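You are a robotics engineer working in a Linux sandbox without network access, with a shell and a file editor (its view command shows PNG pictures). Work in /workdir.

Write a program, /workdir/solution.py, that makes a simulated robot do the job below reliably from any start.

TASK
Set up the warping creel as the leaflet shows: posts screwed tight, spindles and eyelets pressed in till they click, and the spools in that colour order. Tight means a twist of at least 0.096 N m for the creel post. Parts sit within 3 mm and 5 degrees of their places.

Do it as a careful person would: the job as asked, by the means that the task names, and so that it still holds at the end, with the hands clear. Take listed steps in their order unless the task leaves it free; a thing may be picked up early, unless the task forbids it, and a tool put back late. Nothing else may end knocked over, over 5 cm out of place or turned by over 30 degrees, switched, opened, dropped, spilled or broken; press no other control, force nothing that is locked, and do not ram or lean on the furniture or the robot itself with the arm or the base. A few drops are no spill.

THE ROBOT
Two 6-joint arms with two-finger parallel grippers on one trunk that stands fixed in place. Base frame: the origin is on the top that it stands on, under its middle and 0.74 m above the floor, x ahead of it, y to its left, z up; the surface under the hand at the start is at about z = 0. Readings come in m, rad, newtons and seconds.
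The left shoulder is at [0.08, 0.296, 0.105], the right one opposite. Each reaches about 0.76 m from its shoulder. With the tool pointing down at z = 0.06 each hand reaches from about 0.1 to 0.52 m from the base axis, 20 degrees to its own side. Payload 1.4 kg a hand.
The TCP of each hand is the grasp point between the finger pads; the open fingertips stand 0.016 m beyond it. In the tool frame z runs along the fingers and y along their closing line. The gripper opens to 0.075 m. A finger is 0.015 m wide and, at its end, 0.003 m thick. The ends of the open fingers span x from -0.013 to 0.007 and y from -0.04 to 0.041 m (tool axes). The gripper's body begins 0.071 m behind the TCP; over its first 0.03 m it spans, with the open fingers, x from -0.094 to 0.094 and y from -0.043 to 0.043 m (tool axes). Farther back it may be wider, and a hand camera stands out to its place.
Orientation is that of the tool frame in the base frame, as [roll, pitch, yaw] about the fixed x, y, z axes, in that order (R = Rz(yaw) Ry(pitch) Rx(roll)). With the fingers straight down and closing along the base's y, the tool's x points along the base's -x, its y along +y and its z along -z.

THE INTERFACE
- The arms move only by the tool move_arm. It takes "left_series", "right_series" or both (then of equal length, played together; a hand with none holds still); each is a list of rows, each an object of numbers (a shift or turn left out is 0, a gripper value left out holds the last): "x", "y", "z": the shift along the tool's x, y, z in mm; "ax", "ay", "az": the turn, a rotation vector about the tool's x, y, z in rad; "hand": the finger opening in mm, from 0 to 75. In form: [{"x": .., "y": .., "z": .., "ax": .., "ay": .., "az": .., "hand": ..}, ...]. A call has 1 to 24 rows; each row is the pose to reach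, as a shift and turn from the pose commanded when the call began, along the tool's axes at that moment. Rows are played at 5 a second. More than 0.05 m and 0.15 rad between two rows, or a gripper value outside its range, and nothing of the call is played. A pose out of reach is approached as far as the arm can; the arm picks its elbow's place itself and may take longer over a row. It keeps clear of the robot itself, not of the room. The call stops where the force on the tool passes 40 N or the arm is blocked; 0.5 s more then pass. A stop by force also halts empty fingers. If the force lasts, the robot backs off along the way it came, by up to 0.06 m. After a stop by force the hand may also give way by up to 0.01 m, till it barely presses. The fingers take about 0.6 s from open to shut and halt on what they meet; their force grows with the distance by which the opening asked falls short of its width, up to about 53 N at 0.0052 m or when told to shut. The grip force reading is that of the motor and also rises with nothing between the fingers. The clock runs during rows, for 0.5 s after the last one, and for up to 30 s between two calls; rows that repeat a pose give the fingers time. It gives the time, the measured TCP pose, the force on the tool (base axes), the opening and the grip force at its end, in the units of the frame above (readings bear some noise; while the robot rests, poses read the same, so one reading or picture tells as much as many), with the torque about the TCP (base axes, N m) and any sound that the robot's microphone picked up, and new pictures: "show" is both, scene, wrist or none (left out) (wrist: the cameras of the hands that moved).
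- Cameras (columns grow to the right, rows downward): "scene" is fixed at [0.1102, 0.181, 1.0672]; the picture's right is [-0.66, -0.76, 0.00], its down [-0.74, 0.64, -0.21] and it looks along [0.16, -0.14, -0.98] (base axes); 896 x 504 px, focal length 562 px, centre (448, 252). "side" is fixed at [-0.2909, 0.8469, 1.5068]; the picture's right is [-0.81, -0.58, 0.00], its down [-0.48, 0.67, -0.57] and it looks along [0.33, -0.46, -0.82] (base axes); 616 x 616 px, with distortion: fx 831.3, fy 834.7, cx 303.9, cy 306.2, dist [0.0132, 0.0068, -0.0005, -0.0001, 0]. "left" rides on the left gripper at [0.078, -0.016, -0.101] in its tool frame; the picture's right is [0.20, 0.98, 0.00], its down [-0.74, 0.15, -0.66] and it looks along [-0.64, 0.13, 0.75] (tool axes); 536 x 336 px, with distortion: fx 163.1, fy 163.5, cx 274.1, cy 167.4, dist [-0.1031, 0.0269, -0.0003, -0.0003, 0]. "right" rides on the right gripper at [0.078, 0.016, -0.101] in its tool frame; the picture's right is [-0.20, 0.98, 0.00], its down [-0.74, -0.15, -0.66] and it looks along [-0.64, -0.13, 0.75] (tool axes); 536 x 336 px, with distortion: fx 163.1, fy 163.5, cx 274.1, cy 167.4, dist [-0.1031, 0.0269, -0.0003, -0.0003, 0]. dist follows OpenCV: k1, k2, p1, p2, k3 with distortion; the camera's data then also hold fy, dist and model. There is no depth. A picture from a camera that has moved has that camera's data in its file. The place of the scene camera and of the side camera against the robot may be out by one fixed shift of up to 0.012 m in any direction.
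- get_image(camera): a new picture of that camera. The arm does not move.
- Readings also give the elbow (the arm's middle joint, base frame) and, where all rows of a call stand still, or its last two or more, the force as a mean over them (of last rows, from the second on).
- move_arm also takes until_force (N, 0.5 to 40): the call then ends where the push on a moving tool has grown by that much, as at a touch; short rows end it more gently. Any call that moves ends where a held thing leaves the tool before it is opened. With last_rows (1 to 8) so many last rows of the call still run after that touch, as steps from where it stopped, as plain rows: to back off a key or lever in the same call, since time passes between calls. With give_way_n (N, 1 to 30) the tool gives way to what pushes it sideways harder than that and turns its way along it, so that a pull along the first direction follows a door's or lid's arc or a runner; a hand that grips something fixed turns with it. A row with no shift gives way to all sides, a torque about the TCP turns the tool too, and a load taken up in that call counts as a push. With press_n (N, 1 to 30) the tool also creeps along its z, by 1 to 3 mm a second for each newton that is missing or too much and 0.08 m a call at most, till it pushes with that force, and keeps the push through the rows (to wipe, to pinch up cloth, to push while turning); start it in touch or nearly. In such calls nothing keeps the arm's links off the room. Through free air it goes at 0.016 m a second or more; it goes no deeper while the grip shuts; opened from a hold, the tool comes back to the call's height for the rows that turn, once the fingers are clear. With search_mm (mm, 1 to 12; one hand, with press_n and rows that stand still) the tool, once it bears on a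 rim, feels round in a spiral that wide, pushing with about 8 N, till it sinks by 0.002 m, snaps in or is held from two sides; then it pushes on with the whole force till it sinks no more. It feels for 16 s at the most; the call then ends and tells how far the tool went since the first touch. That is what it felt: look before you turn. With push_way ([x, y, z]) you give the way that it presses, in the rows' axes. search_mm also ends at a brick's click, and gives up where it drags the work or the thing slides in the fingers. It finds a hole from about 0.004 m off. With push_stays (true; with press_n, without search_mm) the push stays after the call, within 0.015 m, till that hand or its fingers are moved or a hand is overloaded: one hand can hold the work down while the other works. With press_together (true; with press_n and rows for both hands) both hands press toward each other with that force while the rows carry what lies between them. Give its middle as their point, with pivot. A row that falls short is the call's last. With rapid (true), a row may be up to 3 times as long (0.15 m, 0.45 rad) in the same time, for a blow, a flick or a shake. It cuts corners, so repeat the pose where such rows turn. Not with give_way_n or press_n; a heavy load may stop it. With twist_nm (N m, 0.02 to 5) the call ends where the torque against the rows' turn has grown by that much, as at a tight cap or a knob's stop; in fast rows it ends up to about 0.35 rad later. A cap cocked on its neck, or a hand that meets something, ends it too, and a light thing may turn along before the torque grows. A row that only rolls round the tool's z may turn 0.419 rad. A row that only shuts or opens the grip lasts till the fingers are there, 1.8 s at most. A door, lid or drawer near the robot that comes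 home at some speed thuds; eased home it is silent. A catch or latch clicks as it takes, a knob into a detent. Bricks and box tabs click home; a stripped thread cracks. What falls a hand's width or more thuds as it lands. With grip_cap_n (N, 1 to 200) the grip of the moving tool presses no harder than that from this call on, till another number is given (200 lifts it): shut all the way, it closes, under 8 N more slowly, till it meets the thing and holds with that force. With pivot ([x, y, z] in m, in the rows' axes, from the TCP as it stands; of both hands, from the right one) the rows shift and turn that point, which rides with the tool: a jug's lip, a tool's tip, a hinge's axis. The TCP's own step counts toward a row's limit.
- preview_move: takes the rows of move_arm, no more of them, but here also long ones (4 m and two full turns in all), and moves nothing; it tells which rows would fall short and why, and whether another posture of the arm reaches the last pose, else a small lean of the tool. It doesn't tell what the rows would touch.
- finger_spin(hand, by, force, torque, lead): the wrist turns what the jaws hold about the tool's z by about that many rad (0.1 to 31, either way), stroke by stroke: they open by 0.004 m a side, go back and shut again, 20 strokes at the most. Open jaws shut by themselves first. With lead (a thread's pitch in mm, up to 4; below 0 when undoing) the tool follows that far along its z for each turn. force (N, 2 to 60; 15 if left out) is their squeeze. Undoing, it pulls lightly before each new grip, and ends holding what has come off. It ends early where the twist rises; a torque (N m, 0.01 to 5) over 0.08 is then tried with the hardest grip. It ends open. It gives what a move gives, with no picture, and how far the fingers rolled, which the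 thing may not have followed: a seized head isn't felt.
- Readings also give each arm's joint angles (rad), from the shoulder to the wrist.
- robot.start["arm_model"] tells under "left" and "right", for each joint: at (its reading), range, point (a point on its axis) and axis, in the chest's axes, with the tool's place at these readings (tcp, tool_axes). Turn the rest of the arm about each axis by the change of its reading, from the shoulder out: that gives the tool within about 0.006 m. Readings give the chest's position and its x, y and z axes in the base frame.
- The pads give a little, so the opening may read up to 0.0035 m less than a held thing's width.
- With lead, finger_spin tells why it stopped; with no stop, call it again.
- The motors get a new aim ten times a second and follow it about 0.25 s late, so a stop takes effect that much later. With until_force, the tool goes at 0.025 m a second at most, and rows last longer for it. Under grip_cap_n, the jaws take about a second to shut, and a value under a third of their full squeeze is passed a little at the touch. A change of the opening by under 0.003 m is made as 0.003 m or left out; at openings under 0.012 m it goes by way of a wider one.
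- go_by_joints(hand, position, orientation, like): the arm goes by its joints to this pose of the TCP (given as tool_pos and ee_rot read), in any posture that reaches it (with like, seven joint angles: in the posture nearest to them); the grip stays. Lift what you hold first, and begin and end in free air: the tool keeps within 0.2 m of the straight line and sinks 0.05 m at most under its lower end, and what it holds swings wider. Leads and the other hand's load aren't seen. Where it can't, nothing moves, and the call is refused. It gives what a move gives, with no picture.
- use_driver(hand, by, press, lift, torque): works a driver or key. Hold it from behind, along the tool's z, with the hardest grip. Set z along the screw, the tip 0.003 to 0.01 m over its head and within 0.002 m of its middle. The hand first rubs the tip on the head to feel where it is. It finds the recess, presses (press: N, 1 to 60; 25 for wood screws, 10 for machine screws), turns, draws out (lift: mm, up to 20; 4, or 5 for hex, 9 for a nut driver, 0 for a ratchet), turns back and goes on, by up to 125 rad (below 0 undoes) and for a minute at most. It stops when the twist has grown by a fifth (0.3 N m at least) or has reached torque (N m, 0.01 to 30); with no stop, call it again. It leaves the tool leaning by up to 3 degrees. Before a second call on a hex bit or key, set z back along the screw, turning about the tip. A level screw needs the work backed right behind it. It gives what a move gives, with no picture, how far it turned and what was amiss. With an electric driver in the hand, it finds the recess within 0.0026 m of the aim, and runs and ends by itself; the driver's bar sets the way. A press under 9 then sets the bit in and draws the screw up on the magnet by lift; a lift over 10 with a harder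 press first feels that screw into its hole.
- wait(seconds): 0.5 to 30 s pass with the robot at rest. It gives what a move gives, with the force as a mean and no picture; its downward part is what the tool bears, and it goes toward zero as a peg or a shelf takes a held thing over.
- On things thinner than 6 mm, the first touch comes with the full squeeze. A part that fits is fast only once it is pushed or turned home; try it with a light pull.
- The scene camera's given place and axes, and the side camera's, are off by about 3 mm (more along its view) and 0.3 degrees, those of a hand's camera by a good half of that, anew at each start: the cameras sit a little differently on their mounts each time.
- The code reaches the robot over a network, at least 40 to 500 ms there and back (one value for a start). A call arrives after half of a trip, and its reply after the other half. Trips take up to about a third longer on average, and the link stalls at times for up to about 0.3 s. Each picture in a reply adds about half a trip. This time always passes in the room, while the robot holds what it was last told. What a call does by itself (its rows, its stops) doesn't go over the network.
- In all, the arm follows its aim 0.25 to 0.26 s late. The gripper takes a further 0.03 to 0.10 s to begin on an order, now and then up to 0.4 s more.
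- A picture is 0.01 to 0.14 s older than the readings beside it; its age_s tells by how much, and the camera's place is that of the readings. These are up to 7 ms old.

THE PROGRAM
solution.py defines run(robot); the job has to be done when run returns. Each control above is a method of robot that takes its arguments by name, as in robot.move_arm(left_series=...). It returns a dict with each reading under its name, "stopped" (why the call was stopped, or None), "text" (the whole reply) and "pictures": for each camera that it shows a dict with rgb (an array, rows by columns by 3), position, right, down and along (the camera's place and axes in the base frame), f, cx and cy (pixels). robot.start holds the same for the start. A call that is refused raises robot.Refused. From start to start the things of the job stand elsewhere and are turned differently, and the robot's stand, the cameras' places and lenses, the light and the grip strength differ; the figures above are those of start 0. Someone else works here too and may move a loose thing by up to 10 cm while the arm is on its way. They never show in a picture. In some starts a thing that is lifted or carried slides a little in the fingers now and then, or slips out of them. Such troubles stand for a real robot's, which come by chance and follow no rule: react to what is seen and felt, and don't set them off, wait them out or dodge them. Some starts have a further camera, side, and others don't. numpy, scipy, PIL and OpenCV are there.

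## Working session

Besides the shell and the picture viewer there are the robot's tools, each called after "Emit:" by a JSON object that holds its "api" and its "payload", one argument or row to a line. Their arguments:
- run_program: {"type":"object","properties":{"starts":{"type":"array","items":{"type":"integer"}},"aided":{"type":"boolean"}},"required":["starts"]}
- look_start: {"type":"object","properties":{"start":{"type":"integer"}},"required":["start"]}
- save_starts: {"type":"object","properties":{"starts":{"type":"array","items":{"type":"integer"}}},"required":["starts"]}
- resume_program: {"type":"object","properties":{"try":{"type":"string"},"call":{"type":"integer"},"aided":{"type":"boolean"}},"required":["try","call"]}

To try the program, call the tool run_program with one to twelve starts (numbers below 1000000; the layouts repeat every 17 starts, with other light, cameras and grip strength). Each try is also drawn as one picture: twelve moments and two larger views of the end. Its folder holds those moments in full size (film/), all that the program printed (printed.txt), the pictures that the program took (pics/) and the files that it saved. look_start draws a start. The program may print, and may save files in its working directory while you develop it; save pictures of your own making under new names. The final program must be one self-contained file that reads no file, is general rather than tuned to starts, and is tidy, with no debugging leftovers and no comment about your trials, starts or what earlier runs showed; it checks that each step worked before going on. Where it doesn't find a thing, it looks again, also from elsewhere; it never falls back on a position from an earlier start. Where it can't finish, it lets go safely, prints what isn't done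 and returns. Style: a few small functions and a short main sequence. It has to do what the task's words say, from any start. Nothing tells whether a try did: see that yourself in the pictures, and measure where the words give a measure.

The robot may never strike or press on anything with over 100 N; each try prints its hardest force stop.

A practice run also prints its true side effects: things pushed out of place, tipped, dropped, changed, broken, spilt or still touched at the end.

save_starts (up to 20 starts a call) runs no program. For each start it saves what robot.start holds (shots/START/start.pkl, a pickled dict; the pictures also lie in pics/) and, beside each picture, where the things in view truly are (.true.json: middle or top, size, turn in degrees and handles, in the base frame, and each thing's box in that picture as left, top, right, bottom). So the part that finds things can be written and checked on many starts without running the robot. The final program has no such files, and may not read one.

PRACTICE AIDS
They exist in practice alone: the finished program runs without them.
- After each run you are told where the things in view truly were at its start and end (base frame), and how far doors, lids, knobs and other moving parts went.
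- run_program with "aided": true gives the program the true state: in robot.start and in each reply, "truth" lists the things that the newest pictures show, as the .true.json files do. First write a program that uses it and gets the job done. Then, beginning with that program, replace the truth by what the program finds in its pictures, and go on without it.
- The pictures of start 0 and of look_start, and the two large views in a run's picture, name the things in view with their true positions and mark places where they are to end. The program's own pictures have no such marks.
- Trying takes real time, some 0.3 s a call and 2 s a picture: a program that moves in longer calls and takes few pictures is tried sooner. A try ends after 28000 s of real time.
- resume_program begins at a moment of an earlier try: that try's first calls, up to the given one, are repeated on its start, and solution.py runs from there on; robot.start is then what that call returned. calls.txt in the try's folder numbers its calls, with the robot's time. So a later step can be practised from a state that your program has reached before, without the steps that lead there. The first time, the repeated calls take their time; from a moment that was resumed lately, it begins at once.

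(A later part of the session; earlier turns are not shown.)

```bash
cd /workdir; cat src/b_shape.py; cat src/c_track.py
```

```text
from a_geo import *

# ---------------------------------------------------------------- shapes of the things

PALETTE = {'table': (70, 95, 75), 'cherry': (172, 98, 55), 'birch': (178, 152, 108), 'china': (215, 205, 195),
           'label': (205, 192, 165), 'hole': (40, 25, 15), 'blue': (35, 68, 140), 'white': (195, 180, 145),
           'red': (160, 35, 25), 'yellow': (205, 150, 20), 'unknown': (0, 0, 0)}
COLOUR = {name: i for i, name in enumerate(PALETTE)}
ROW = (0.099, 0.033, -0.033, -0.099)
POST_ROW = (0.142, -0.142)
BASE_TOP, POST_HEIGHT, RAIL_HEIGHT = 0.034, 0.152, 0.02


class Shape:
    """Solid boxes and rods (about the z axis), with the edges that show in a picture."""

    def __init__(self, colour, spacing=4 * MM):
        self.colour, self.spacing = COLOUR[colour], spacing
        self.boxes, self.rods, self.edges = [], [], np.zeros((0, 13))

    def edge(self, points, tangent, face_a, face_b, mark=-1):
        rows = np.hstack(np.broadcast_arrays(points, tangent, face_a, face_b))
        self.edges = np.vstack([self.edges, np.c_[rows, np.full(len(rows), mark)]])

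    def line(self, a, b, face_a, face_b, mark=-1):
        n = max(2, int(norm(b - a) / self.spacing))
        self.edge(a + (b - a) * ((np.arange(n) + 0.5) / n)[:, None], unit(b - a), face_a, face_b, mark)

    def outline(self, lo, hi, z, mark=-1, side=0):
        corners = np.array([[lo[0], lo[1], z], [hi[0], lo[1], z], [hi[0], hi[1], z], [lo[0], hi[1], z]])
        for a, b in zip(corners, np.roll(corners, -1, 0)):
            outward = np.cross(unit(b - a), Z)
            self.line(a, b, outward if side else Z, side * Z if side else Z, mark)
        return corners

    def box(self, lo, hi, solid=True, seen=True):
        if solid:
            self.boxes.append(np.array([lo, hi], float))
        if seen:
            self.outline(lo, hi, hi[2], side=1)
            for corner in self.outline(lo, hi, lo[2], side=-1):
                sign = np.sign(corner - np.add(lo, hi) / 2)
                self.line(corner, corner + Z * (hi[2] - lo[2]), X * sign, Y * sign)
        return self

    def circle(self, centre, radius, side=0, mark=-1):
        n = int(np.clip(4 * np.pi * radius / self.spacing, 12, 28))
        out = np.array([heading(a) for a in np.arange(n) * 2 * np.pi / n])
        self.edge(centre + radius * out, np.cross(Z, out), out if side else Z, side * Z if side else Z, mark)

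    def rod(self, z0, z1, radius, bevel=0.0):
        self.rods.append(np.array([z0, z1, radius, bevel]))
        self.circle(z0 * Z, radius - bevel, side=-1)
        self.circle(z1 * Z, radius - bevel, side=1)
        return self

    def holes(self, places, z, radius):
        for x, y in places:
            self.circle(np.array([x, y, z]), radius, mark=COLOUR['hole'])
        return self

    def edges_from(self, eye):
        """Edge points that face an eye at this place: point, tangent, two face normals and mark."""
        rows = [self.edges]
        for z0, z1, radius, bevel in self.rods:
            n = max(2, int((z1 - z0) / self.spacing))
            heights = np.interp((np.arange(n) + 0.5) / n, [0, 1], [z0 + bevel, z1 - bevel])
            swing = np.arccos(min(1, radius / max(np.hypot(eye[0], eye[1]), 1e-9)))
            for sign in (1, -1):
                out = heading(np.arctan2(eye[1], eye[0]) + sign * swing)
                rows.append(np.c_[radius * out + heights[:, None] * Z,
                                  np.tile(np.r_[Z, unit(eye * [1, 1, 0]), out, -1], (n, 1))])
        rows = np.vstack(rows)
        sight = unit(eye - rows[:, :3])
        return rows[np.maximum((sight * rows[:, 6:9]).sum(1), (sight * rows[:, 9:12]).sum(1)) > 0.12]

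    def distance(self, p):
        """Signed distance of points from the solid."""
        best = np.full(p.shape[:-1], 9.0)
        for lo, hi in self.boxes:
            d = np.maximum(lo - p, p - hi)
            best = np.minimum(best, norm(np.maximum(d, 0), axis=-1) + np.minimum(d.max(-1), 0))
        for z0, z1, radius, _ in self.rods:
            a, b = np.hypot(p[..., 0], p[..., 1]) - radius, np.maximum(z0 - p[..., 2], p[..., 2] - z1)
            best = np.minimum(best, np.hypot(np.maximum(a, 0), np.maximum(b, 0)) + np.minimum(np.maximum(a, b), 0))
        return best

    def entry(self, eye, rays, skin=0.0):
        """How far rays from an eye run till they enter the solid less its skin; inf if they miss."""
        best = np.full(len(rays), np.inf)
        rays = np.where(np.abs(rays) < 1e-9, 1e-9, rays)
        for lo, hi in self.boxes:
            a, b = (lo + skin - eye) / rays, (hi - skin - eye) / rays
            near, far = np.minimum(a, b).max(1), np.maximum(a, b).min(1)
            best = np.where((near < far) & (near > 0), np.minimum(best, near), best)
        for z0, z1, radius, bevel in self.rods:
            flat = rays[:, 0] ** 2 + rays[:, 1] ** 2
            middle = -(rays[:, :2] @ eye[:2]) / flat
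            square = middle ** 2 - (eye[:2] @ eye[:2] - (radius - skin - bevel * (skin > 0)) ** 2) / flat
            half = np.sqrt(np.maximum(square, 0))
            a, b = (z0 + skin - eye[2]) / rays[:, 2], (z1 - skin - eye[2]) / rays[:, 2]
            near, far = np.maximum(middle - half, np.minimum(a, b)), np.minimum(middle + half, np.maximum(a, b))
            best = np.where((near < far) & (near > 0), np.minimum(best, near), best)
        return best

    def bounds(self):
        return np.array([f(np.vstack(self.boxes + [[[-r, -r, a], [r, r, b]] for a, b, r, _ in self.rods]), 0)
                         for f in (np.min, np.max)])


def tray_shape(half_length, block, holes, hole_radius):
    shape, (a, b), rim, top = Shape('birch', 6 * MM), (half_length, 0.11), 0.005, 0.012
    shape.box((-a, -b, 0), (a, b, top), solid=False).box((-a, -b, 0), (a, b, 0.008), seen=False)
    for lo, hi in (((-a, -b), (rim - a, b)), ((a - rim, -b), (a, b)), ((-a, -b), (a, rim - b)), ((-a, b - rim), (a, b))):
        shape.box((*lo, 0), (*hi, top), seen=False)
    return shape.box(*block).holes(holes, block[1][2], hole_radius)


def base_shape():
    shape = Shape('cherry', 5 * MM).box((-0.06, -0.16, 0), (0.06, 0.16, BASE_TOP))
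    shape.outline((-0.054, -0.04), (-0.036, 0.04), BASE_TOP, mark=COLOUR['label'])
    return shape.holes([(0, y) for y in ROW], BASE_TOP, 0.0043).holes([(0, y) for y in POST_ROW], BASE_TOP, 0.0037)


POST_PLACES = ((0.045, 0), (0.045, -0.07))
SPINDLE_PLACES = tuple((x, y) for x in (-0.115, -0.045) for y in (0, -0.07))
EYELET_PLACES = tuple((-0.105, y) for y in (-0.069, -0.023, 0.023, 0.069))
SHAPES = {
    'base': base_shape(),
    'spindle board': tray_shape(0.165, ((-0.14, -0.092, 0.008), (0.07, 0.022, 0.028)), SPINDLE_PLACES, 0.0046),
    'spool board': tray_shape(0.14, ((-0.125, -0.09, 0.008), (-0.085, 0.09, 0.026)), EYELET_PLACES, 0.0066),
    'rail': Shape('cherry').box((-0.015, -0.156, 0), (0.015, 0.156, RAIL_HEIGHT))
                           .holes([(0, y) for y in ROW], RAIL_HEIGHT, 0.0063),
    'post': Shape('cherry').rod(-0.01, 0, 0.003).rod(0, POST_HEIGHT, 0.01).rod(POST_HEIGHT, 0.162, 0.0045),
    'spindle': Shape('birch', 3 * MM).rod(-0.016, 0, 0.004).rod(0, 0.005, 0.014).rod(0.005, 0.091, 0.006),
    'eyelet': Shape('china', 2 * MM).rod(-0.014, 0, 0.006).rod(0, 0.012, 0.0095),
    'leaflet': Shape('unknown', 12 * MM).box((-0.21, 0, -0.004), (0.21, 0.297, 0), seen=False),
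    **{colour: Shape(colour).rod(0, 0.072, 0.023, 0.002).holes([(0, 0)], 0.072, 0.007)
       for colour in ('blue', 'white', 'red', 'yellow')},
}


def finger_balls():
    """Balls (x, y, z, radius) that fill one finger, y counted from its pad."""
    balls, z = [], 0.0135
    while z > -0.066:
        radius = np.interp(z, [-0.06, 0.015], [0.0115, 0.0017])
        lo = np.interp(z, [-0.066, -0.05, -0.035, 0.015], [-0.096, -0.07, -0.052, -0.009]) + radius
        hi = 0.006 - radius
        balls += [(x, radius + 0.055 * (0.015 - z), z, radius) for x in np.linspace(lo, hi, 2 + int((hi - lo) / (1.6 * radius + MM)))]
        z -= 1.3 * radius + MM
    return np.array(balls)


FINGER = finger_balls()
PALM = np.array([(x, y, -0.083, 0.012) for x in np.linspace(-0.086, -0.004, 5) for y in np.linspace(-0.038, 0.038, 5)]
                + [(-0.044, 0, z, 0.032) for z in (-0.11, -0.135, -0.16)] + [(-0.08, 0, -0.11, 0.022)]
                + [(x, 0, -0.123 + 0.13 * x, 0.013) for x in np.linspace(-0.005, 0.065, 5)])
LINK_BALLS = {1: np.array([(0, 0, z, 0.045) for z in np.linspace(0.08, 0.264, 4)]),
              2: np.array([(0.245 * t, 0, 0.06, 0.04) for t in np.linspace(0, 1, 6)]),
              3: np.array([(0.035, 0, 0.03, 0.045), (0.074, 0, 0.06, 0.04), (0.074, 0, 0, 0.036)])}


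def hand_balls(side, opening):
    finger = FINGER + [0, opening / 2, 0, 0]
    return np.vstack([finger, finger * [1, -1, 1, 1], PALM, [0.086, -0.017 if side == 'left' else 0.017, -0.11, 0.018]])
from b_shape import *

# ---------------------------------------------------------------- the model of the work place


def spread(*values):
    """Standard deviations of a pose: three in mm, three in degrees."""
    return np.array(values) * np.repeat([MM, DEG], 3)


class Node:
    """A pose, given against a parent, whose uncertainty the world keeps."""

    def __init__(self, world, local, sigma, parent=None, kind=None):
        self.world, self.local, self.parent, self.kind = world, local, parent, kind
        self.shape = SHAPES.get(kind)
        self.slots = world.enrol(self, sigma)

    @property
    def pose(self):
        return self.local if self.parent is None else self.parent.pose @ self.local

    def shift(self, step):
        self.local = self.local @ pose(step[:3], step[3:])

    def sensitivity(self):
        """Twist of the node, in its own axes, for each of its unknowns."""
        return np.eye(6)

    def lineage(self):
        return [self] + (self.parent.lineage() if self.parent else [])

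    def place(self, where, sigma, parent=None):
        """Start anew at this pose in the world, now riding on parent."""
        self.parent, self.local = parent, where if parent is None else inv(parent.pose) @ where
        self.world.forget(self, 0, sigma)


class World:
    """All nodes, with one covariance of their errors: a Kalman filter that is fed with edges from pictures."""

    def __init__(self):
        self.nodes, self.cov = [], np.zeros((0, 0))

    @property
    def things(self):
        return [node for node in self.nodes if node.shape]

    def enrol(self, node, sigma):
        start, n = len(self.cov), len(sigma)
        self.nodes.append(node)
        self.cov = np.pad(self.cov, (0, n))
        self.cov[start:, start:] = np.diag(np.square(sigma))
        return np.arange(start, start + n)

    def forget(self, node, keep, sigma):
        """Scale what is known of a node's error by keep and add fresh doubt."""
        self.cov[node.slots] *= keep
        self.cov[:, node.slots] *= keep
        self.cov[node.slots, node.slots] += np.square(sigma)

    def jacobian(self, node, points, directions):
        """How far points fixed to a node move along the directions, for each unknown."""
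        rows = np.zeros((len(points), len(self.cov)))
        for link in node.lineage():
            m = link.pose
            moment = np.cross(points - m[:3, 3], directions)
            rows[:, link.slots] = np.hstack([directions @ m[:3, :3], moment @ m[:3, :3]]) @ link.sensitivity()
        return rows

    def shift(self, step):
        for node in self.nodes:
            node.shift(step[node.slots])

    def cast(self, eye, rays, skin=0.0):
        """Distance and colour of the first thing that each ray meets."""
        with np.errstate(divide='ignore'):
            depth = np.where(rays[:, 2] < 0, -(eye[2] + skin) / rays[:, 2], np.inf)
        colour = np.where(depth < 0.9, COLOUR['table'], COLOUR['unknown'])
        for thing in self.things:
            m = thing.pose
            entry = thing.shape.entry((eye - m[:3, 3]) @ m[:3, :3], rays @ m[:3, :3], skin)
            colour, depth = np.where(entry < depth, thing.shape.colour, colour), np.minimum(entry, depth)
        return depth, colour


class View:
    """One picture, taken by the camera at a node."""

    def __init__(self, picture, camera, mask=None):
        self.rgb, self.camera = picture['rgb'], camera
        self.log = np.log(self.rgb.astype(np.float32) + 12)
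        self.focal = np.array([picture['f'], picture.get('fy', picture['f'])])
        self.centre = np.array([picture['cx'], picture['cy']]) - 0.5
        self.dist = np.array(picture.get('dist', np.zeros(5)), float)
        self.mask = np.zeros(self.rgb.shape[:2], np.uint8) if mask is None else mask
        self.pose = camera.pose

    def project(self, points):
        local = (points - self.pose[:3, 3]) @ self.pose[:3, :3]
        depth = np.maximum(local[..., 2], 0.25 * norm(local, axis=-1) + 1e-9)
        x, y = local[..., 0] / depth, local[..., 1] / depth
        k1, k2, p1, p2, k3 = self.dist
        r = x * x + y * y
        gain = 1 + r * (k1 + r * (k2 + r * k3))
        pixels = np.stack([x * gain + 2 * p1 * x * y + p2 * (r + 2 * x * x),
                           y * gain + p1 * (r + 2 * y * y) + 2 * p2 * x * y], -1) * self.focal + self.centre
        return np.where((local[..., 2] < depth)[..., None], -1e4, pixels)

    def rays(self, pixels):
        flat = ((pixels - self.centre) / self.focal).reshape(-1, 1, 2)
        flat = cv2.undistortPointsIter(flat, np.eye(3), self.dist, None, None, (cv2.TERM_CRITERIA_COUNT, 25, 0))
        return unit(np.c_[flat[:, 0], np.ones(len(flat))]) @ self.pose[:3, :3].T

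    def sample(self, image, pixels, mode=cv2.INTER_LINEAR):
        maps = pixels.astype(np.float32).reshape(len(pixels), -1, 2)
        out = cv2.remap(image, maps[..., 0], maps[..., 1], mode, borderMode=cv2.BORDER_REPLICATE)
        return out.reshape(pixels.shape[:-1] + image.shape[2:])

    def shows(self, pixels, border=3):
        size = np.array(self.rgb.shape[1::-1])
        inside = ((pixels >= border) & (pixels < size - border)).all(-1)
        column, row = np.moveaxis(np.clip(np.rint(pixels), 0, size - 1).astype(int), -1, 0)
        return inside & (self.mask[row, column] == 0)


def chroma(log):
    """The part of a log colour that shade doesn't change."""
    return log - log.mean(-1, keepdims=True)


TINTS = chroma(np.log(np.array(list(PALETTE.values())) + 12.0))


class Edges:
    """The edge points of some things that a view should show, and the edges that it does show near them."""

    def __init__(self, world, view, things):
        self.world, self.view, self.things = world, view, things
        eye, rows, owner = view.pose[:3, 3], [], []
        for i, thing in enumerate(things):
            m = thing.pose
            local = thing.shape.edges_from(apply(inv(m), eye))
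            rows.append(np.c_[local[:, :3], apply(m, local[:, :3]), local[:, 3:6] @ m[:3, :3].T, local[:, 12]])
            owner += [i] * len(local)
        rows, owner = np.vstack(rows), np.array(owner)
        pixels = view.project(rows[:, 3:6])
        along = view.project(rows[:, 3:6] + MM * rows[:, 6:9]) - pixels
        keep = view.shows(pixels) & (norm(along, axis=1) > 0.08) & (norm(along, axis=1) < 9)
        sight = rows[keep, 3:6] - eye
        keep[keep] = world.cast(eye, unit(sight), 0.4 * MM)[0] > norm(sight, axis=1) - 0.2 * MM
        self.local, self.owner, self.pixels = rows[keep, :3], owner[keep], pixels[keep]
        self.normal = unit(along[keep]) @ [[0, 1], [-1, 0]]
        self.mark = rows[keep, 9].astype(int)
        self.outward = np.sign(((view.project(rows[keep, 3:6] + MM * np.cross(rows[keep, 6:9], Z)) - self.pixels)
                                * self.normal).sum(1))
        spacing = np.array([thing.shape.spacing for thing in things])[self.owner]
        self.share = np.clip(norm(along[keep], axis=1) * spacing / MM / 6, 0.15, 1)

    def points(self):
        out = np.zeros_like(self.local)
        for i, thing in enumerate(self.things):
            out[self.owner == i] = apply(thing.pose, self.local[self.owner == i])
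        return out

    def offsets(self, points):
        """How far across its edge each point now lies from where the search began, in pixels."""
        return ((self.view.project(points) - self.pixels) * self.normal).sum(1)

    def jacobian(self, points):
        slope = np.stack([self.offsets(points + 1e-5 * axis) for axis in (X, Y, Z)], 1)
        slope = (slope - self.offsets(points)[:, None]) / 1e-5
        rows = -self.world.jacobian(self.view.camera, points, slope)
        for i, thing in enumerate(self.things):
            mine = self.owner == i
            rows[mine] += self.world.jacobian(thing, points[mine], slope[mine])
        return rows

    def search(self, reach, count=5):
        """Keep the best few edges within reach of each point, rated by strength and by the colours on their sides."""
        view, steps = self.view, np.arange(-reach - 2.5, reach + 2.6, 0.5)
        line = self.pixels[:, None] + steps[:, None] * self.normal[:, None]
        along = (self.normal @ [[0, 1], [-1, 0]])[:, None]
        profile = sum(view.sample(view.log, line + k * along) for k in (-0.8, 0, 0.8)) / 3
        value = np.exp(profile)
        strength = norm((value[:, 6:-4] - value[:, 4:-6]), axis=2)
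        change = (profile[:, 8:-2] + profile[:, 10:] - profile[:, 2:-8] - profile[:, :-10]) / 2
        contrast = norm(profile[:, 7:-3] - profile[:, 3:-7], axis=2)
        rating = contrast ** 2 / (contrast ** 2 + 0.13 ** 2) * self.colour_match(change) * view.shows(line[:, 5:-5], 1)
        before, peak, after = strength[:, :-2], strength[:, 1:-1], strength[:, 2:]
        rating = np.where((peak > before) & (peak >= after), rating[:, 1:-1], 0)
        place = steps[6:-6] + 0.25 * (after - before) / np.maximum(2 * peak - before - after, 1e-6)
        best = np.argsort(-rating, 1)[:, :count]
        self.found, self.rating = np.take_along_axis(place, best, 1), np.take_along_axis(rating, best, 1)

    def colour_match(self, change):
        eye = self.view.pose[:3, 3]
        sides = [self.world.cast(eye, self.view.rays(self.pixels + k * self.normal))[1] for k in (-1.2, 1.2)]
        for side, sign in zip(sides, (-1, 1)):
            inner = (self.mark >= 0) & (self.outward == -sign)
            side[inner] = self.mark[inner]
        wanted = TINTS[sides[1]] - TINTS[sides[0]]
        miss = norm(chroma(change) - wanted[:, None], axis=2) / (0.13 + 0.45 * norm(wanted, axis=1))[:, None]
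        match = np.exp(-0.5 * miss ** 2)
        match[(sides[0] == COLOUR['unknown']) | (sides[1] == COLOUR['unknown'])] = 0.6
        hole = self.mark == COLOUR['hole']
        match[hole] = np.clip(change[hole].mean(2) * self.outward[hole, None] / 0.3, 0, 1)
        self.share = self.share * np.where((sides[0] == sides[1]) & ~hole, 0.5, 1)
        return match

    def match(self, offsets, width):
        """For each point the miss to its likeliest edge, and how far that edge is to be trusted."""
        miss = self.found - offsets[:, None]
        trust = self.rating / (1 + (miss / np.reshape(width, (-1, 1))) ** 2) ** 2
        best = trust.argmax(1)[:, None]
        return np.take_along_axis(miss, best, 1)[:, 0], np.take_along_axis(trust, best, 1)[:, 0]
```

```bash
cd /workdir; cat study.py study2.py study3.py; cat dev.py arm0.py vis.py tr.py solution.py
```

```text
from vis import *
from arm0 import measured
import time
def hullmask(view,tool,opening):
    m=np.zeros(view.rgb.shape[:2],np.uint8)
    B=hand_balls('left',opening)[:-6]; P=apply(tool,B[:,:3]); px=view.project(P); d=norm(P-view.pose[:3,3],axis=1)
    for p,r in zip(px,B[:,3]/d*170+2.5):
        if abs(p).max()<2000: cv2.circle(m,tuple(np.rint(p).astype(int)),int(r+.5),1,-1)
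    return m
def fit(world,view,things,widths):
    x=np.zeros(len(world.cov)); P=world.cov
    for w in widths:
        view.pose=view.camera.pose
        e=Edges(world,view,things); e.search(int(2.5*w+1))
        for it in range(4):
            view.pose=view.camera.pose; pts=e.points(); m,t=e.match(e.offsets(pts),w); J=e.jacobian(pts); W=t*e.share/max(w*.6,.5)**2
            H=J.T@(J*W[:,None]); post=np.linalg.solve(np.eye(len(P))+P@H,P); new=post@(J.T@(W*m)+H@x); world.shift(new-x); x=new
    view.pose=view.camera.pose
    m,t=e.match(e.offsets(e.points()),1.)
    return post,t.mean(),np.sqrt((t*m*m).sum()/t.sum())
if __name__=='__main__':
  for st,n in((6,99),(13,41)):
    L=pickle.load(open(f'runs/004_start{st}/log.pkl','rb'))[:n]; out=[]; ims=[]
    for i,e in enumerate(L):
        if 'left' not in e['r']['pictures']: continue
        p=e['r']['pictures']['left']; tool=measured(e['r'],'left'); w=World()
        th=[Node(w,m,spread(0,0,0,0,0,0) if k!='spool board' else spread(9,9,0,0,0,4),kind=k) for k,m in nominal(st)]
        hand=Node(w,tool,spread(6,6,6,4,4,4)); cam=Node(w,inv(tool)@campose(p),spread(0,0,0,0,0,0),hand)
        v=View(p,cam); v.mask=hullmask(v,tool,0.075); t0=time.time()
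        fit_t=[t for t in th if t.kind in('base','spindle board','rail','post')]
        post,s,rms=fit(w,v,fit_t,(10,6,3,1.5,1,.7))
        d=twist(inv(tool)@hand.pose); sd=np.sqrt(np.diag(post))[hand.slots]
        out.append((i,inverse(tool,'left'),inverse(e['cmd'],'left'),d,post[np.ix_(hand.slots,hand.slots)],s))
        if i<24: print(st,i,np.round(d/spread(*[1]*6),1),np.round(sd/spread(*[1]*6),2),round(s,2),round(rms,2),round(time.time()-t0,2))
        ims.append(overlay(v,w,1.6))
    pickle.dump(out,open(f'v/study{st}.pkl','wb')); mont(ims[:6],2,f'v/s{st}.png')
from dev import *
from c_track import spread
def jac(q,side='left'):
    F=link_frames(q,side); t=F[-1]
    return np.array([np.r_[t[:3,:3].T@np.cross(f[:3,:3]@a,t[:3,3]-f[:3,3]),t[:3,:3].T@f[:3,:3]@a] for f,a in zip(F,AXES)]).T
def grav(q,side='left'):
    F=link_frames(q,side); m=[(1,[0,0,.13],1.2),(2,[.12,0,.055],1.0),(3,[.06,0,.05],.47),(4,[0,0,0],.4),(5,[.06,0,0],.45),(5,[.056,0,-.13],.05)]
    tau=np.zeros(6)
    for i,c,mass in m:
        p=apply(F[i],c)
        for j in range(i+1): tau[j]+=np.cross(p-F[j][:3,3],-Z*9.81*mass)@(F[j][:3,:3]@AXES[j])
    return tau
if __name__=='__main__':
 for st in (6,13):
    D=pickle.load(open(f'v/study{st}.pkl','rb'))
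    for i,q,qc,d,P,s in D:
        if s<0.44 or np.sqrt(P[3,3])>0.3*DEG: continue
        M=forward(q,'left')@pose(d[:3],d[3:]); dq=inverse(M,'left')-q
        print(st,'%2d'%i,np.array2string(q,precision=2,floatmode='fixed',sign=' '),np.array2string(dq/DEG,precision=1,floatmode='fixed',sign=' '),np.array2string((qc-q)/DEG,precision=1,floatmode='fixed',sign=' '),np.array2string(grav(q)[1:],precision=2,floatmode='fixed',sign=' '))
from study2 import *
from scipy.optimize import least_squares
U=spread(*[1]*6)
def model(v,q,qc,g):
    dq=v['off']*DEG+v['comp']*g*DEG+v['back']*np.clip((qc-q)/(0.3*DEG),-1,1)*DEG+v['gain']*q*DEG+v['sgn']*np.tanh(g/0.03)*DEG
    s=SHOULDER['left']
    return pose(s)@pose(v['foot'][:3]*MM,v['foot'][3:]*DEG)@pose(-s)@forward(q+dq,'left')@pose(v['mount'][:3]*MM,v['mount'][3:]*DEG)
PRI=dict(off=[3]*6,foot=[15,15,15,1,1,1],mount=[1.5,1.5,1.5,.2,.2,.2],comp=[0,.3,.3,1,1,1],back=[.3]*6,gain=[1]*6,sgn=[0,.3,0,.3,.3,.3])
def fitm(D,use,verbose=False):
    def unpack(x): return {k:x[6*i:6*i+6]*np.array(PRI[k])*(k in use) for i,k in enumerate(PRI)}
    G=[grav(d[1]) for d in D]
    Wt=[np.linalg.cholesky(inv(d[4]+np.diag(spread(.3,.3,.3,.1,.1,.1)**2))).T for d in D]
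    def errs(x):
        v=unpack(x); return [twist(inv(model(v,q,qc,g))@forward(q,'left')@pose(d[:3],d[3:])) for (i,q,qc,d,P,s),g in zip(D,G)]
    r=least_squares(lambda x:np.r_[np.concatenate([w@e for w,e in zip(Wt,errs(x))]),x],np.zeros(6*len(PRI)),loss='soft_l1',f_scale=2)
    E=np.array(errs(r.x))/U
    print(use,'cost %.0f'%r.cost,'rms',np.round(E.std(0),2),'mad',np.round(1.48*np.median(abs(E),0),2))
    if verbose:
        for k,a in unpack(r.x).items():
            if k in use: print('    ',k,np.round(a,2))
    return E
for st in (6,13):
    D=[d for d in pickle.load(open(f'v/study{st}.pkl','rb')) if d[5]>=0.44 and np.sqrt(d[4][3,3])<0.3*DEG]
    fitm(D,['off','mount'])
    fitm(D,['off','mount','foot'],True)
    fitm(D,['off','mount','foot','comp'])
    fitm(D,['off','mount','foot','back'])
    fitm(D,['off','mount','foot','back','comp'],True)
    fitm(D,['off','mount','foot','back','comp','gain'])
    fitm(D,['off','mount','foot','back','comp','sgn'],True)
import sys,pickle; sys.path[:0]=['/workdir','/workdir/src']
from b_shape import *
import tr
np.set_printoptions(precision=4,suppress=True,linewidth=170)
def load(s): return pickle.load(open(f'/workdir/shots/{s}/start.pkl','rb'))
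BASES={0:(.337,.05),1:(.287,.2),2:(.337,.15),4:(.287,.15),5:(.337,.3),6:(.337,.35),7:(.287,.2),8:(.337,.05),9:(.337,.05),10:(.237,.3),11:(.337,.15),12:(.287,.35),13:(.287,.15),14:(.287,.3),15:(.287,.35),16:(.337,.2)}
def nominal(st):
    b=np.r_[BASES[st%17],0]
    o=[('base',pose(b)),('spindle board',pose(b+[.02,.31,0])),('spool board',pose(b+[0,-.31,0])),('leaflet',frame(b+[.215,0,0],-Y,[-np.cos(.52),0,np.sin(.52)]))]
    o+=[('rail',pose(b+[.02,.376,.008],Z*np.pi/2))]+[('post',pose(b+[.02+x,.31+y,.028])) for x,y in POST_PLACES]
    return o
def clearance(q,side,opening,obs):
    F=link_frames(q,side); B=[(F[-1],hand_balls(side,opening))]+[(F[i],b) for i,b in LINK_BALLS.items()]
    P=np.concatenate([apply(f,b[:,:3]) for f,b in B],-2); r=np.concatenate([b[:,3] for f,b in B])
    d=P[...,2]-r
    for n,m in obs: d=np.minimum(d,SHAPES[n].distance(apply(inv(m),P))-r)
    return d.min(-1)
import numpy as np
from scipy.spatial.transform import Rotation as Rot
def rv(v): return Rot.from_rotvec(v).as_matrix()
def lg(R): return Rot.from_matrix(R).as_rotvec()
def T(p=(0,0,0),R=None):
    M=np.eye(4); M[:3,3]=p
    if R is not None: M[:3,:3]=R
    return M
inv=np.linalg.inv
X,Y,Z=np.eye(3)
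FOOT={'left':np.array([0.06,0.3,0.105]),'right':np.array([0.06,-0.3,0.105])}
LO=np.array([-2.5,-1.536,0.035-np.pi/2,-1.536,-1.536,-2.059]); HI=np.array([2.5,2.059,3.054-np.pi/2,1.536,1.536,2.059])
AX=np.array([Z,Y,Y,Y,-Z,X]); STEP=np.array([[0,0,0],[0.02,0,0],[0,0,0.264],[0.245,0,0.06],[0.074,0,0],[0,0,0]])
TOOL=T([0.1663,0,-0.044],np.array([[0,0,1],[0,1,0],[-1,0,0.]]))
def joints(r,side):
    q=np.array(r[side+'_joint angles'])[[0,1,3,4,5,6]]-[0,0,np.pi/2,0,np.pi/2,0]
    return q*([-1,1,1,1,-1,-1] if side=='left' else 1)
def frames(q,side):
    M=T(FOOT[side]); out=[]
    for a,s,t in zip(AX,STEP,q):
        M=M@T(s,rv(a*t)); out.append(M)
    return out+[M@TOOL]
def fk(q,side): return frames(q,side)[-1]
def ik(M,side):
    x,z=M[...,:3,0],M[...,:3,2]
    w=M[...,:3,3]-0.044*x-0.1663*z-FOOT[side]
    q1=np.arctan2(w[...,1],w[...,0]); c,s=np.cos(q1),np.sin(q1)
    zr,zn=z[...,0]*c+z[...,1]*s,-z[...,0]*s+z[...,1]*c
    pitch=np.arctan2(-z[...,2],zr); pitch=np.where(pitch<-np.pi/2,pitch+2*np.pi,pitch)
    q5=-np.arcsin(np.clip(zn,-1,1))
    r=np.hypot(w[...,0],w[...,1])-0.02-0.074*np.cos(pitch); h=w[...,2]+0.074*np.sin(pitch)
    d=np.hypot(r,h); a,b=0.264,np.hypot(0.245,0.06)
    with np.errstate(invalid='ignore'):
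        q2=np.arctan2(r,h)-np.arccos((a*a+d*d-b*b)/(2*a*d))
        q3=np.arccos((d*d-a*a-b*b)/(2*a*b))-np.arctan2(0.245,0.06)
    up=np.stack([np.sin(pitch)*c,np.sin(pitch)*s,np.cos(pitch)],-1)
    q6=np.arctan2(-(np.cross(up,x)*z).sum(-1),-(up*x).sum(-1))
    return np.stack([q1,q2,q3,(pitch-q2-q3+np.pi)%(2*np.pi)-np.pi,q5,q6],-1)
def margin(q): return np.nan_to_num(np.minimum(q-LO,HI-q).min(-1),nan=-9)
def measured(r,s): return T(r[s+'_tool_pos'],Rot.from_euler('xyz',r[s+'_ee_rot']).as_matrix())
def toolR(yaw,tilt=0,roll=0):
    return (Rot.from_euler('z',yaw,degrees=True)*Rot.from_euler('y',-tilt,degrees=True)).as_matrix()@np.diag([-1.,1,-1])@rv(Z*np.radians(roll))
class Arm:
    def __init__(s,robot,side,LOG):
        s.robot,s.side,s.LOG=robot,side,LOG; s.r=robot.start; s.cmd=measured(s.r,side)
    def note(s,r,tag=''):
        s.r=r
        if 'commanded pose is now the measured' in r['text']: s.cmd=measured(r,s.side)
        s.LOG.append(dict(tag=tag,side=s.side,r=r,cmd=s.cmd.copy()))
        extra=[l for l in r['text'].split('\n') if not l.startswith(('t:','left_','right_','chest','left joints','right joints'))]
        if extra: print('   >>',len(s.LOG),tag,extra)
        return r
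    def play(s,poses,hand=None,tag='',**kw):
        for k in range(0,len(poses),24):
            rows=[]
            for M in poses[k:k+24]:
                D=inv(s.cmd)@M
                rows.append(dict(zip(('x','y','z','ax','ay','az'),map(float,np.r_[D[:3,3]*1000,lg(D[:3,:3])]))))
                if hand is not None: rows[-1]['hand']=hand
            kk=dict(kw)
            if k+24<len(poses): kk.pop('show',None)
            r=s.robot.move_arm(**{s.side+'_series':rows},**kk); s.cmd=M
            s.note(r,tag)
            if r['stopped']: break
        return r
    def line(s,M,n=None,hold=1,**kw):
        D=inv(s.cmd)@M; w=lg(D[:3,:3])
        n=n or int(max(1,np.ceil(np.linalg.norm(D[:3,3])/0.03),np.ceil(np.linalg.norm(w)/0.12)))
        return s.play([s.cmd@T(D[:3,3]*t,rv(w*t)) for t in np.arange(1,n+1)/n]+[M]*hold,**kw)
    def joint(s,q,hold=1,**kw):
        if np.shape(q)==(4,4): q=ik(q,s.side)
        assert margin(q)>0,q
        q0=ik(s.cmd,s.side)
        for n in range(1,200):
            P=[fk(q0+(q-q0)*t,s.side) for t in np.arange(n+1)/n]
            if all(np.linalg.norm(a[:3,3]-b[:3,3])<0.04 and np.linalg.norm(lg(a[:3,:3].T@b[:3,:3]))<0.14 for a,b in zip(P,P[1:])): break
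        return s.play(P[1:]+[P[-1]]*hold,**kw)
from dev import *
from c_track import *
from mont import mont
def campose(p): 
    m=np.eye(4); m[:3,:3]=Rotation.from_matrix(np.array([p['right'],p['down'],p['along']],float).T).as_matrix(); m[:3,3]=p['position']; return m
def overlay(view,world,k=2,things=None,crop=None,res=True):
    im=cv2.resize(view.rgb,None,fx=k,fy=k,interpolation=cv2.INTER_CUBIC)
    e=Edges(world,view,things or [t for t in world.things if len(t.shape.edges)])
    if len(e.pixels):
      e.search(3); m,t=e.match(np.zeros(len(e.pixels)),1.0)
      for p,n,mm,tt in zip(e.pixels,e.normal,m,t):
        c=tuple(np.round(((p+.5)*k-.5)*16).astype(int)); cv2.circle(im,c,int(12 if k<4 else 20),(0,255,255) if tt>0.25 else (255,0,255),-1,cv2.LINE_AA,4)
    cs,_=cv2.findContours(cv2.resize(view.mask,None,fx=k,fy=k,interpolation=0),cv2.RETR_LIST,cv2.CHAIN_APPROX_NONE); cv2.drawContours(im,cs,-1,(255,255,0),1)
    if crop is not None: im=im[int(crop[1]*k):int(crop[3]*k),int(crop[0]*k):int(crop[2]*k)]
    return im[...,::-1].copy()
import json,glob,sys
def truth(s):
    T=[]
    for f in sorted(glob.glob(f'shots/{s}/pics/*.true.json')):
        for t in json.load(open(f))['things']:
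            if not any(t['name']==u['name'] and t.get('centre')==u.get('centre') for u in T): T.append(t)
    return T
if __name__=='__main__':
  for s in sys.argv[1:]:
    print('start',s)
    for t in sorted(truth(s),key=lambda t:t['name']):
        print('  ',t['name'],t.get('centre'),t.get('size') if t['name'] not in('creel post','creel spindle','guide eyelet','warp spool','guide rail') else '',t.get('yaw'),t.get('tilt'),{k:v for k,v in t.items() if k not in('name','centre','size','yaw','tilt','box','foot_top_z')} or '')
import sys,pickle,os; sys.path.insert(0,'/workdir')
from arm0 import Arm,joints
import dev
from dev import *
def run(robot):
    LOG=[]; a=Arm(robot,'left',LOG); rng=np.random.default_rng(1)
    b=[t for t in robot.start['truth'] if t['name']=='guide rail'][0]['centre']
    st=[k for k,v in BASES.items() if abs(v[0]+.02-b[0])<.01 and abs(v[1]+.376-b[1])<.01][0]
    obs=nominal(st)+[('red',pose(np.array(t['centre'])-[0,0,.036])) for t in robot.start['truth'] if t['name']=='warp spool']
    B=obs[0][1][:3,3]
    try:
        q=joints(robot.start,'left'); q[1]-=0.25; q[2]-=0.1; q[3]-=0.1; a.joint(q); q[1]-=.25; a.joint(q)
        n=0
        while n<36:
            az=rng.uniform(-np.pi,np.pi); t=rng.uniform(0,1.0); z=heading(az)*np.sin(t)-Z*np.cos(t)
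            M=frame(B+[rng.uniform(-.1,.1),rng.uniform(-.17,.17),rng.uniform(.075,.24)],heading(rng.uniform(0,7)),z)
            q1=inverse(M,'left')
            if joint_room(q1)<0.08: continue
            C=M[:3,3]+M[:3,:3]@[.078,-.016,-.101]; al=M[:3,:3]@[-.64,.13,.75]; al=unit(al+0.25*M[:3,:3]@[.74,-.15,.66])
            if unit(B+Z*.034-C)@al<0.88: continue
            if clearance(np.linspace(q,q1,25),'left',.075,obs).min()<0.022: continue
            n+=1; q=q1; a.joint(q,hold=2,show='wrist',hand=75)
            if n%6==0:
                for d in ([.004,0,0],[0,.004,0],[0,0,.004]): a.line(pose(d)@a.cmd,hold=2,show='wrist')
    finally:
        pickle.dump(LOG,open('log.pkl','wb'))
```

View /workdir/start0/pics/000_scene.png

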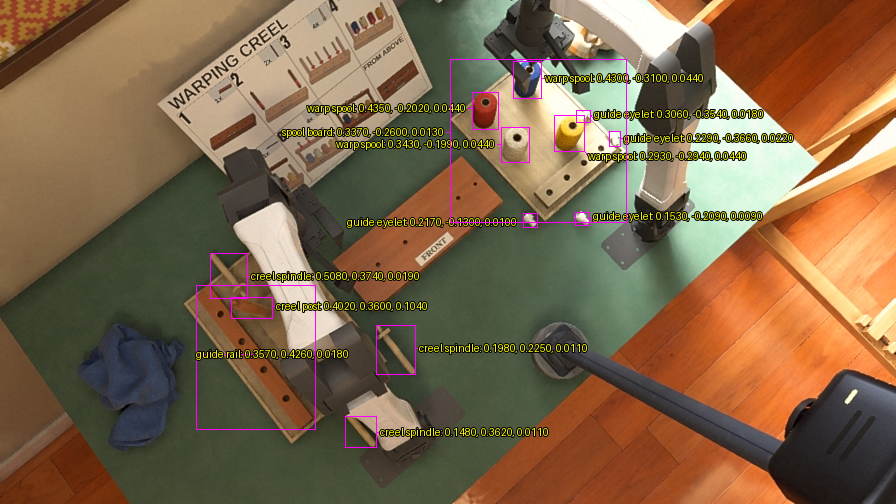

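```bash
cd /workdir; python3 tr.py 0 2 6 16; cat mont.py; ls v runs/*
```

```text
start 0
   creel post [0.402, 0.29, 0.104]  -90.0 0 
   creel post [0.402, 0.36, 0.104]  -90.0 0 
   creel spindle [0.152, 0.308, 0.011]  86.0 96 
   creel spindle [0.508, 0.374, 0.019]  -67.0 95 
   creel spindle [0.198, 0.225, 0.011]  -96.0 95 
   creel spindle [0.148, 0.362, 0.011]  86.0 96 
   guide eyelet [0.217, -0.13, 0.01]  179.0 90 
   guide eyelet [0.306, -0.354, 0.018]  89.0 91 
   guide eyelet [0.229, -0.366, 0.022]  147.0 90 
   guide eyelet [0.153, -0.209, 0.009]  77.0 74 
   guide rail [0.357, 0.426, 0.018]  0.0 0 
   spool board [0.337, -0.26, 0.013] [0.22, 0.28, 0.026] -90.0 0 
   warp spool [0.43, -0.31, 0.044]  59.0 0 
   warp spool [0.343, -0.199, 0.044]  158.0 0 
   warp spool [0.435, -0.202, 0.044]  -52.0 0 
   warp spool [0.293, -0.294, 0.044]  -45.0 0 
start 2
   creel post [0.402, 0.39, 0.104]  -90.0 0 
   creel post [0.402, 0.46, 0.104]  -90.0 0 
   creel spindle [0.286, 0.63, 0.011]  -119.0 95 
   creel spindle [0.199, 0.349, 0.018]  -142.0 84 
   creel spindle [0.377, 0.592, 0.016]  22.0 86 
   creel spindle [0.435, 0.595, 0.011]  71.0 95 
   guide eyelet [0.209, -0.035, 0.01]  -1.0 90 
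   guide eyelet [0.293, -0.1, 0.018]  -21.0 90 
   guide eyelet [0.232, -0.183, 0.025]  -90.0 0 
   guide eyelet [0.265, -0.249, 0.018]  73.0 90 
   guide rail [0.357, 0.526, 0.018]  0.0 0 
   spindle board [0.357, 0.46, 0.014] [0.22, 0.33, 0.028] -90.0 0 
   warp spool [0.429, -0.241, 0.044]  36.0 0 
   warp spool [0.456, -0.009, 0.036]  11.0 0 
   warp spool [0.412, -0.115, 0.044]  -90.0 0 
   warp spool [0.342, -0.16, 0.044]  -71.0 0 
start 6
   creel base [0.337, 0.35, 0.017] [0.32, 0.12, 0.034] -90.0 0 
   creel post [0.402, 0.59, 0.104]  -90.0 0 
   creel post [0.402, 0.66, 0.104]  -90.0 0 
   creel spindle [0.209, 0.531, 0.011]  -105.0 95 
   creel spindle [0.466, 0.611, 0.019]  132.0 95 
   creel spindle [0.436, 0.54, 0.017]  -59.0 86 
   creel spindle [0.179, 0.662, 0.016]  150.0 86 
   guide eyelet [0.208, 0.147, 0.022]  148.0 90 
   guide eyelet [0.326, -0.043, 0.018]  -42.0 90 
   guide eyelet [0.221, -0.031, 0.025]  -57.0 0 
   guide eyelet [0.254, 0.035, 0.018]  154.0 90 
   guide rail [0.357, 0.726, 0.018]  0.0 0 
   warp spool [0.401, 0.001, 0.044]  -87.0 0 
   warp spool [0.464, 0.229, 0.036]  173.0 0 
   warp spool [0.313, 0.113, 0.044]  -124.0 0 
   warp spool [0.324, 0.015, 0.044]  -70.0 0 
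start 16
   creel post [0.402, 0.44, 0.104]  -90.0 0 
   creel post [0.402, 0.51, 0.104]  -90.0 0 
   creel spindle [0.371, 0.374, 0.011]  -94.0 95 
   creel spindle [0.348, 0.635, 0.011]  61.0 95 
   creel spindle [0.494, 0.481, 0.017]  -93.0 93 
   creel spindle [0.197, 0.389, 0.017]  -37.0 103 
   guide eyelet [0.27, -0.15, 0.017]  69.0 90 
   guide eyelet [0.3, -0.086, 0.018]  76.0 90 
   guide eyelet [0.329, -0.195, 0.017]  99.0 74 
   guide eyelet [0.231, 0.016, 0.01]  -3.0 90 
   guide rail [0.359, 0.566, 0.018]  -174.0 0 
   towel [0.461, -0.362, 0.02] None None None {'corners': [[0.372, -0.363, 0.013], [0.431, -0.437, 0.03], [0.554, -0.449, 0.003], [0.461, -0.275, 0.024]], 'top_z': 0.063, 'own_corners': [[0.515, -0.448, 0.001], [0.51, -0.35, 0.001], [0.422, -0.295, 0.001], [0.394, -0.366, 0.001]], 'lies_open': 0.17}
   warp spool [0.412, -0.155, 0.044]  -90.0 0 
   warp spool [0.329, -0.038, 0.044]  -96.0 0 
   warp spool [0.431, -0.057, 0.044]  71.0 0 
   warp spool [0.317, -0.155, 0.044]  -90.0 0 
import sys, cv2, numpy as np
def mont(files, cols, out, scale=1.0, labels=None):
    ims=[cv2.imread(f) if isinstance(f,str) else f for f in files]
    ims=[cv2.resize(i,None,fx=scale,fy=scale,interpolation=cv2.INTER_AREA if scale<1 else cv2.INTER_CUBIC) for i in ims]
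    h=max(i.shape[0] for i in ims); w=max(i.shape[1] for i in ims)
    rows=(len(ims)+cols-1)//cols
    M=np.zeros((rows*h,cols*w,3),np.uint8)
    for k,i in enumerate(ims):
        r,c=divmod(k,cols); M[r*h:r*h+i.shape[0],c*w:c*w+i.shape[1]]=i
        lab=labels[k] if labels else (files[k][-30:] if isinstance(files[k],str) else str(k))
        cv2.putText(M,lab,(c*w+4,r*h+14),cv2.FONT_HERSHEY_SIMPLEX,0.45,(0,255,255),1)
    cv2.imwrite(out,M)
if __name__=='__main__':
    mont(sys.argv[4:],int(sys.argv[2]),sys.argv[1],float(sys.argv[3]))
runs/002_start2:
calls.txt
film
film.png
log.pkl
pics
printed.txt
solution.py

runs/003_start2:
calls.txt
film
film.png
log.pkl
pics
printed.txt
solution.py

runs/004_start13:
calls.txt
film
film.png
log.pkl
pics
printed.txt
solution.py

runs/004_start6:
calls.txt
film
film.png
log.pkl
pics
printed.txt
solution.py

v:
a.png
b.png
c.png
d.png
s13.png
s6.png
study13.pkl
study6.pkl
```

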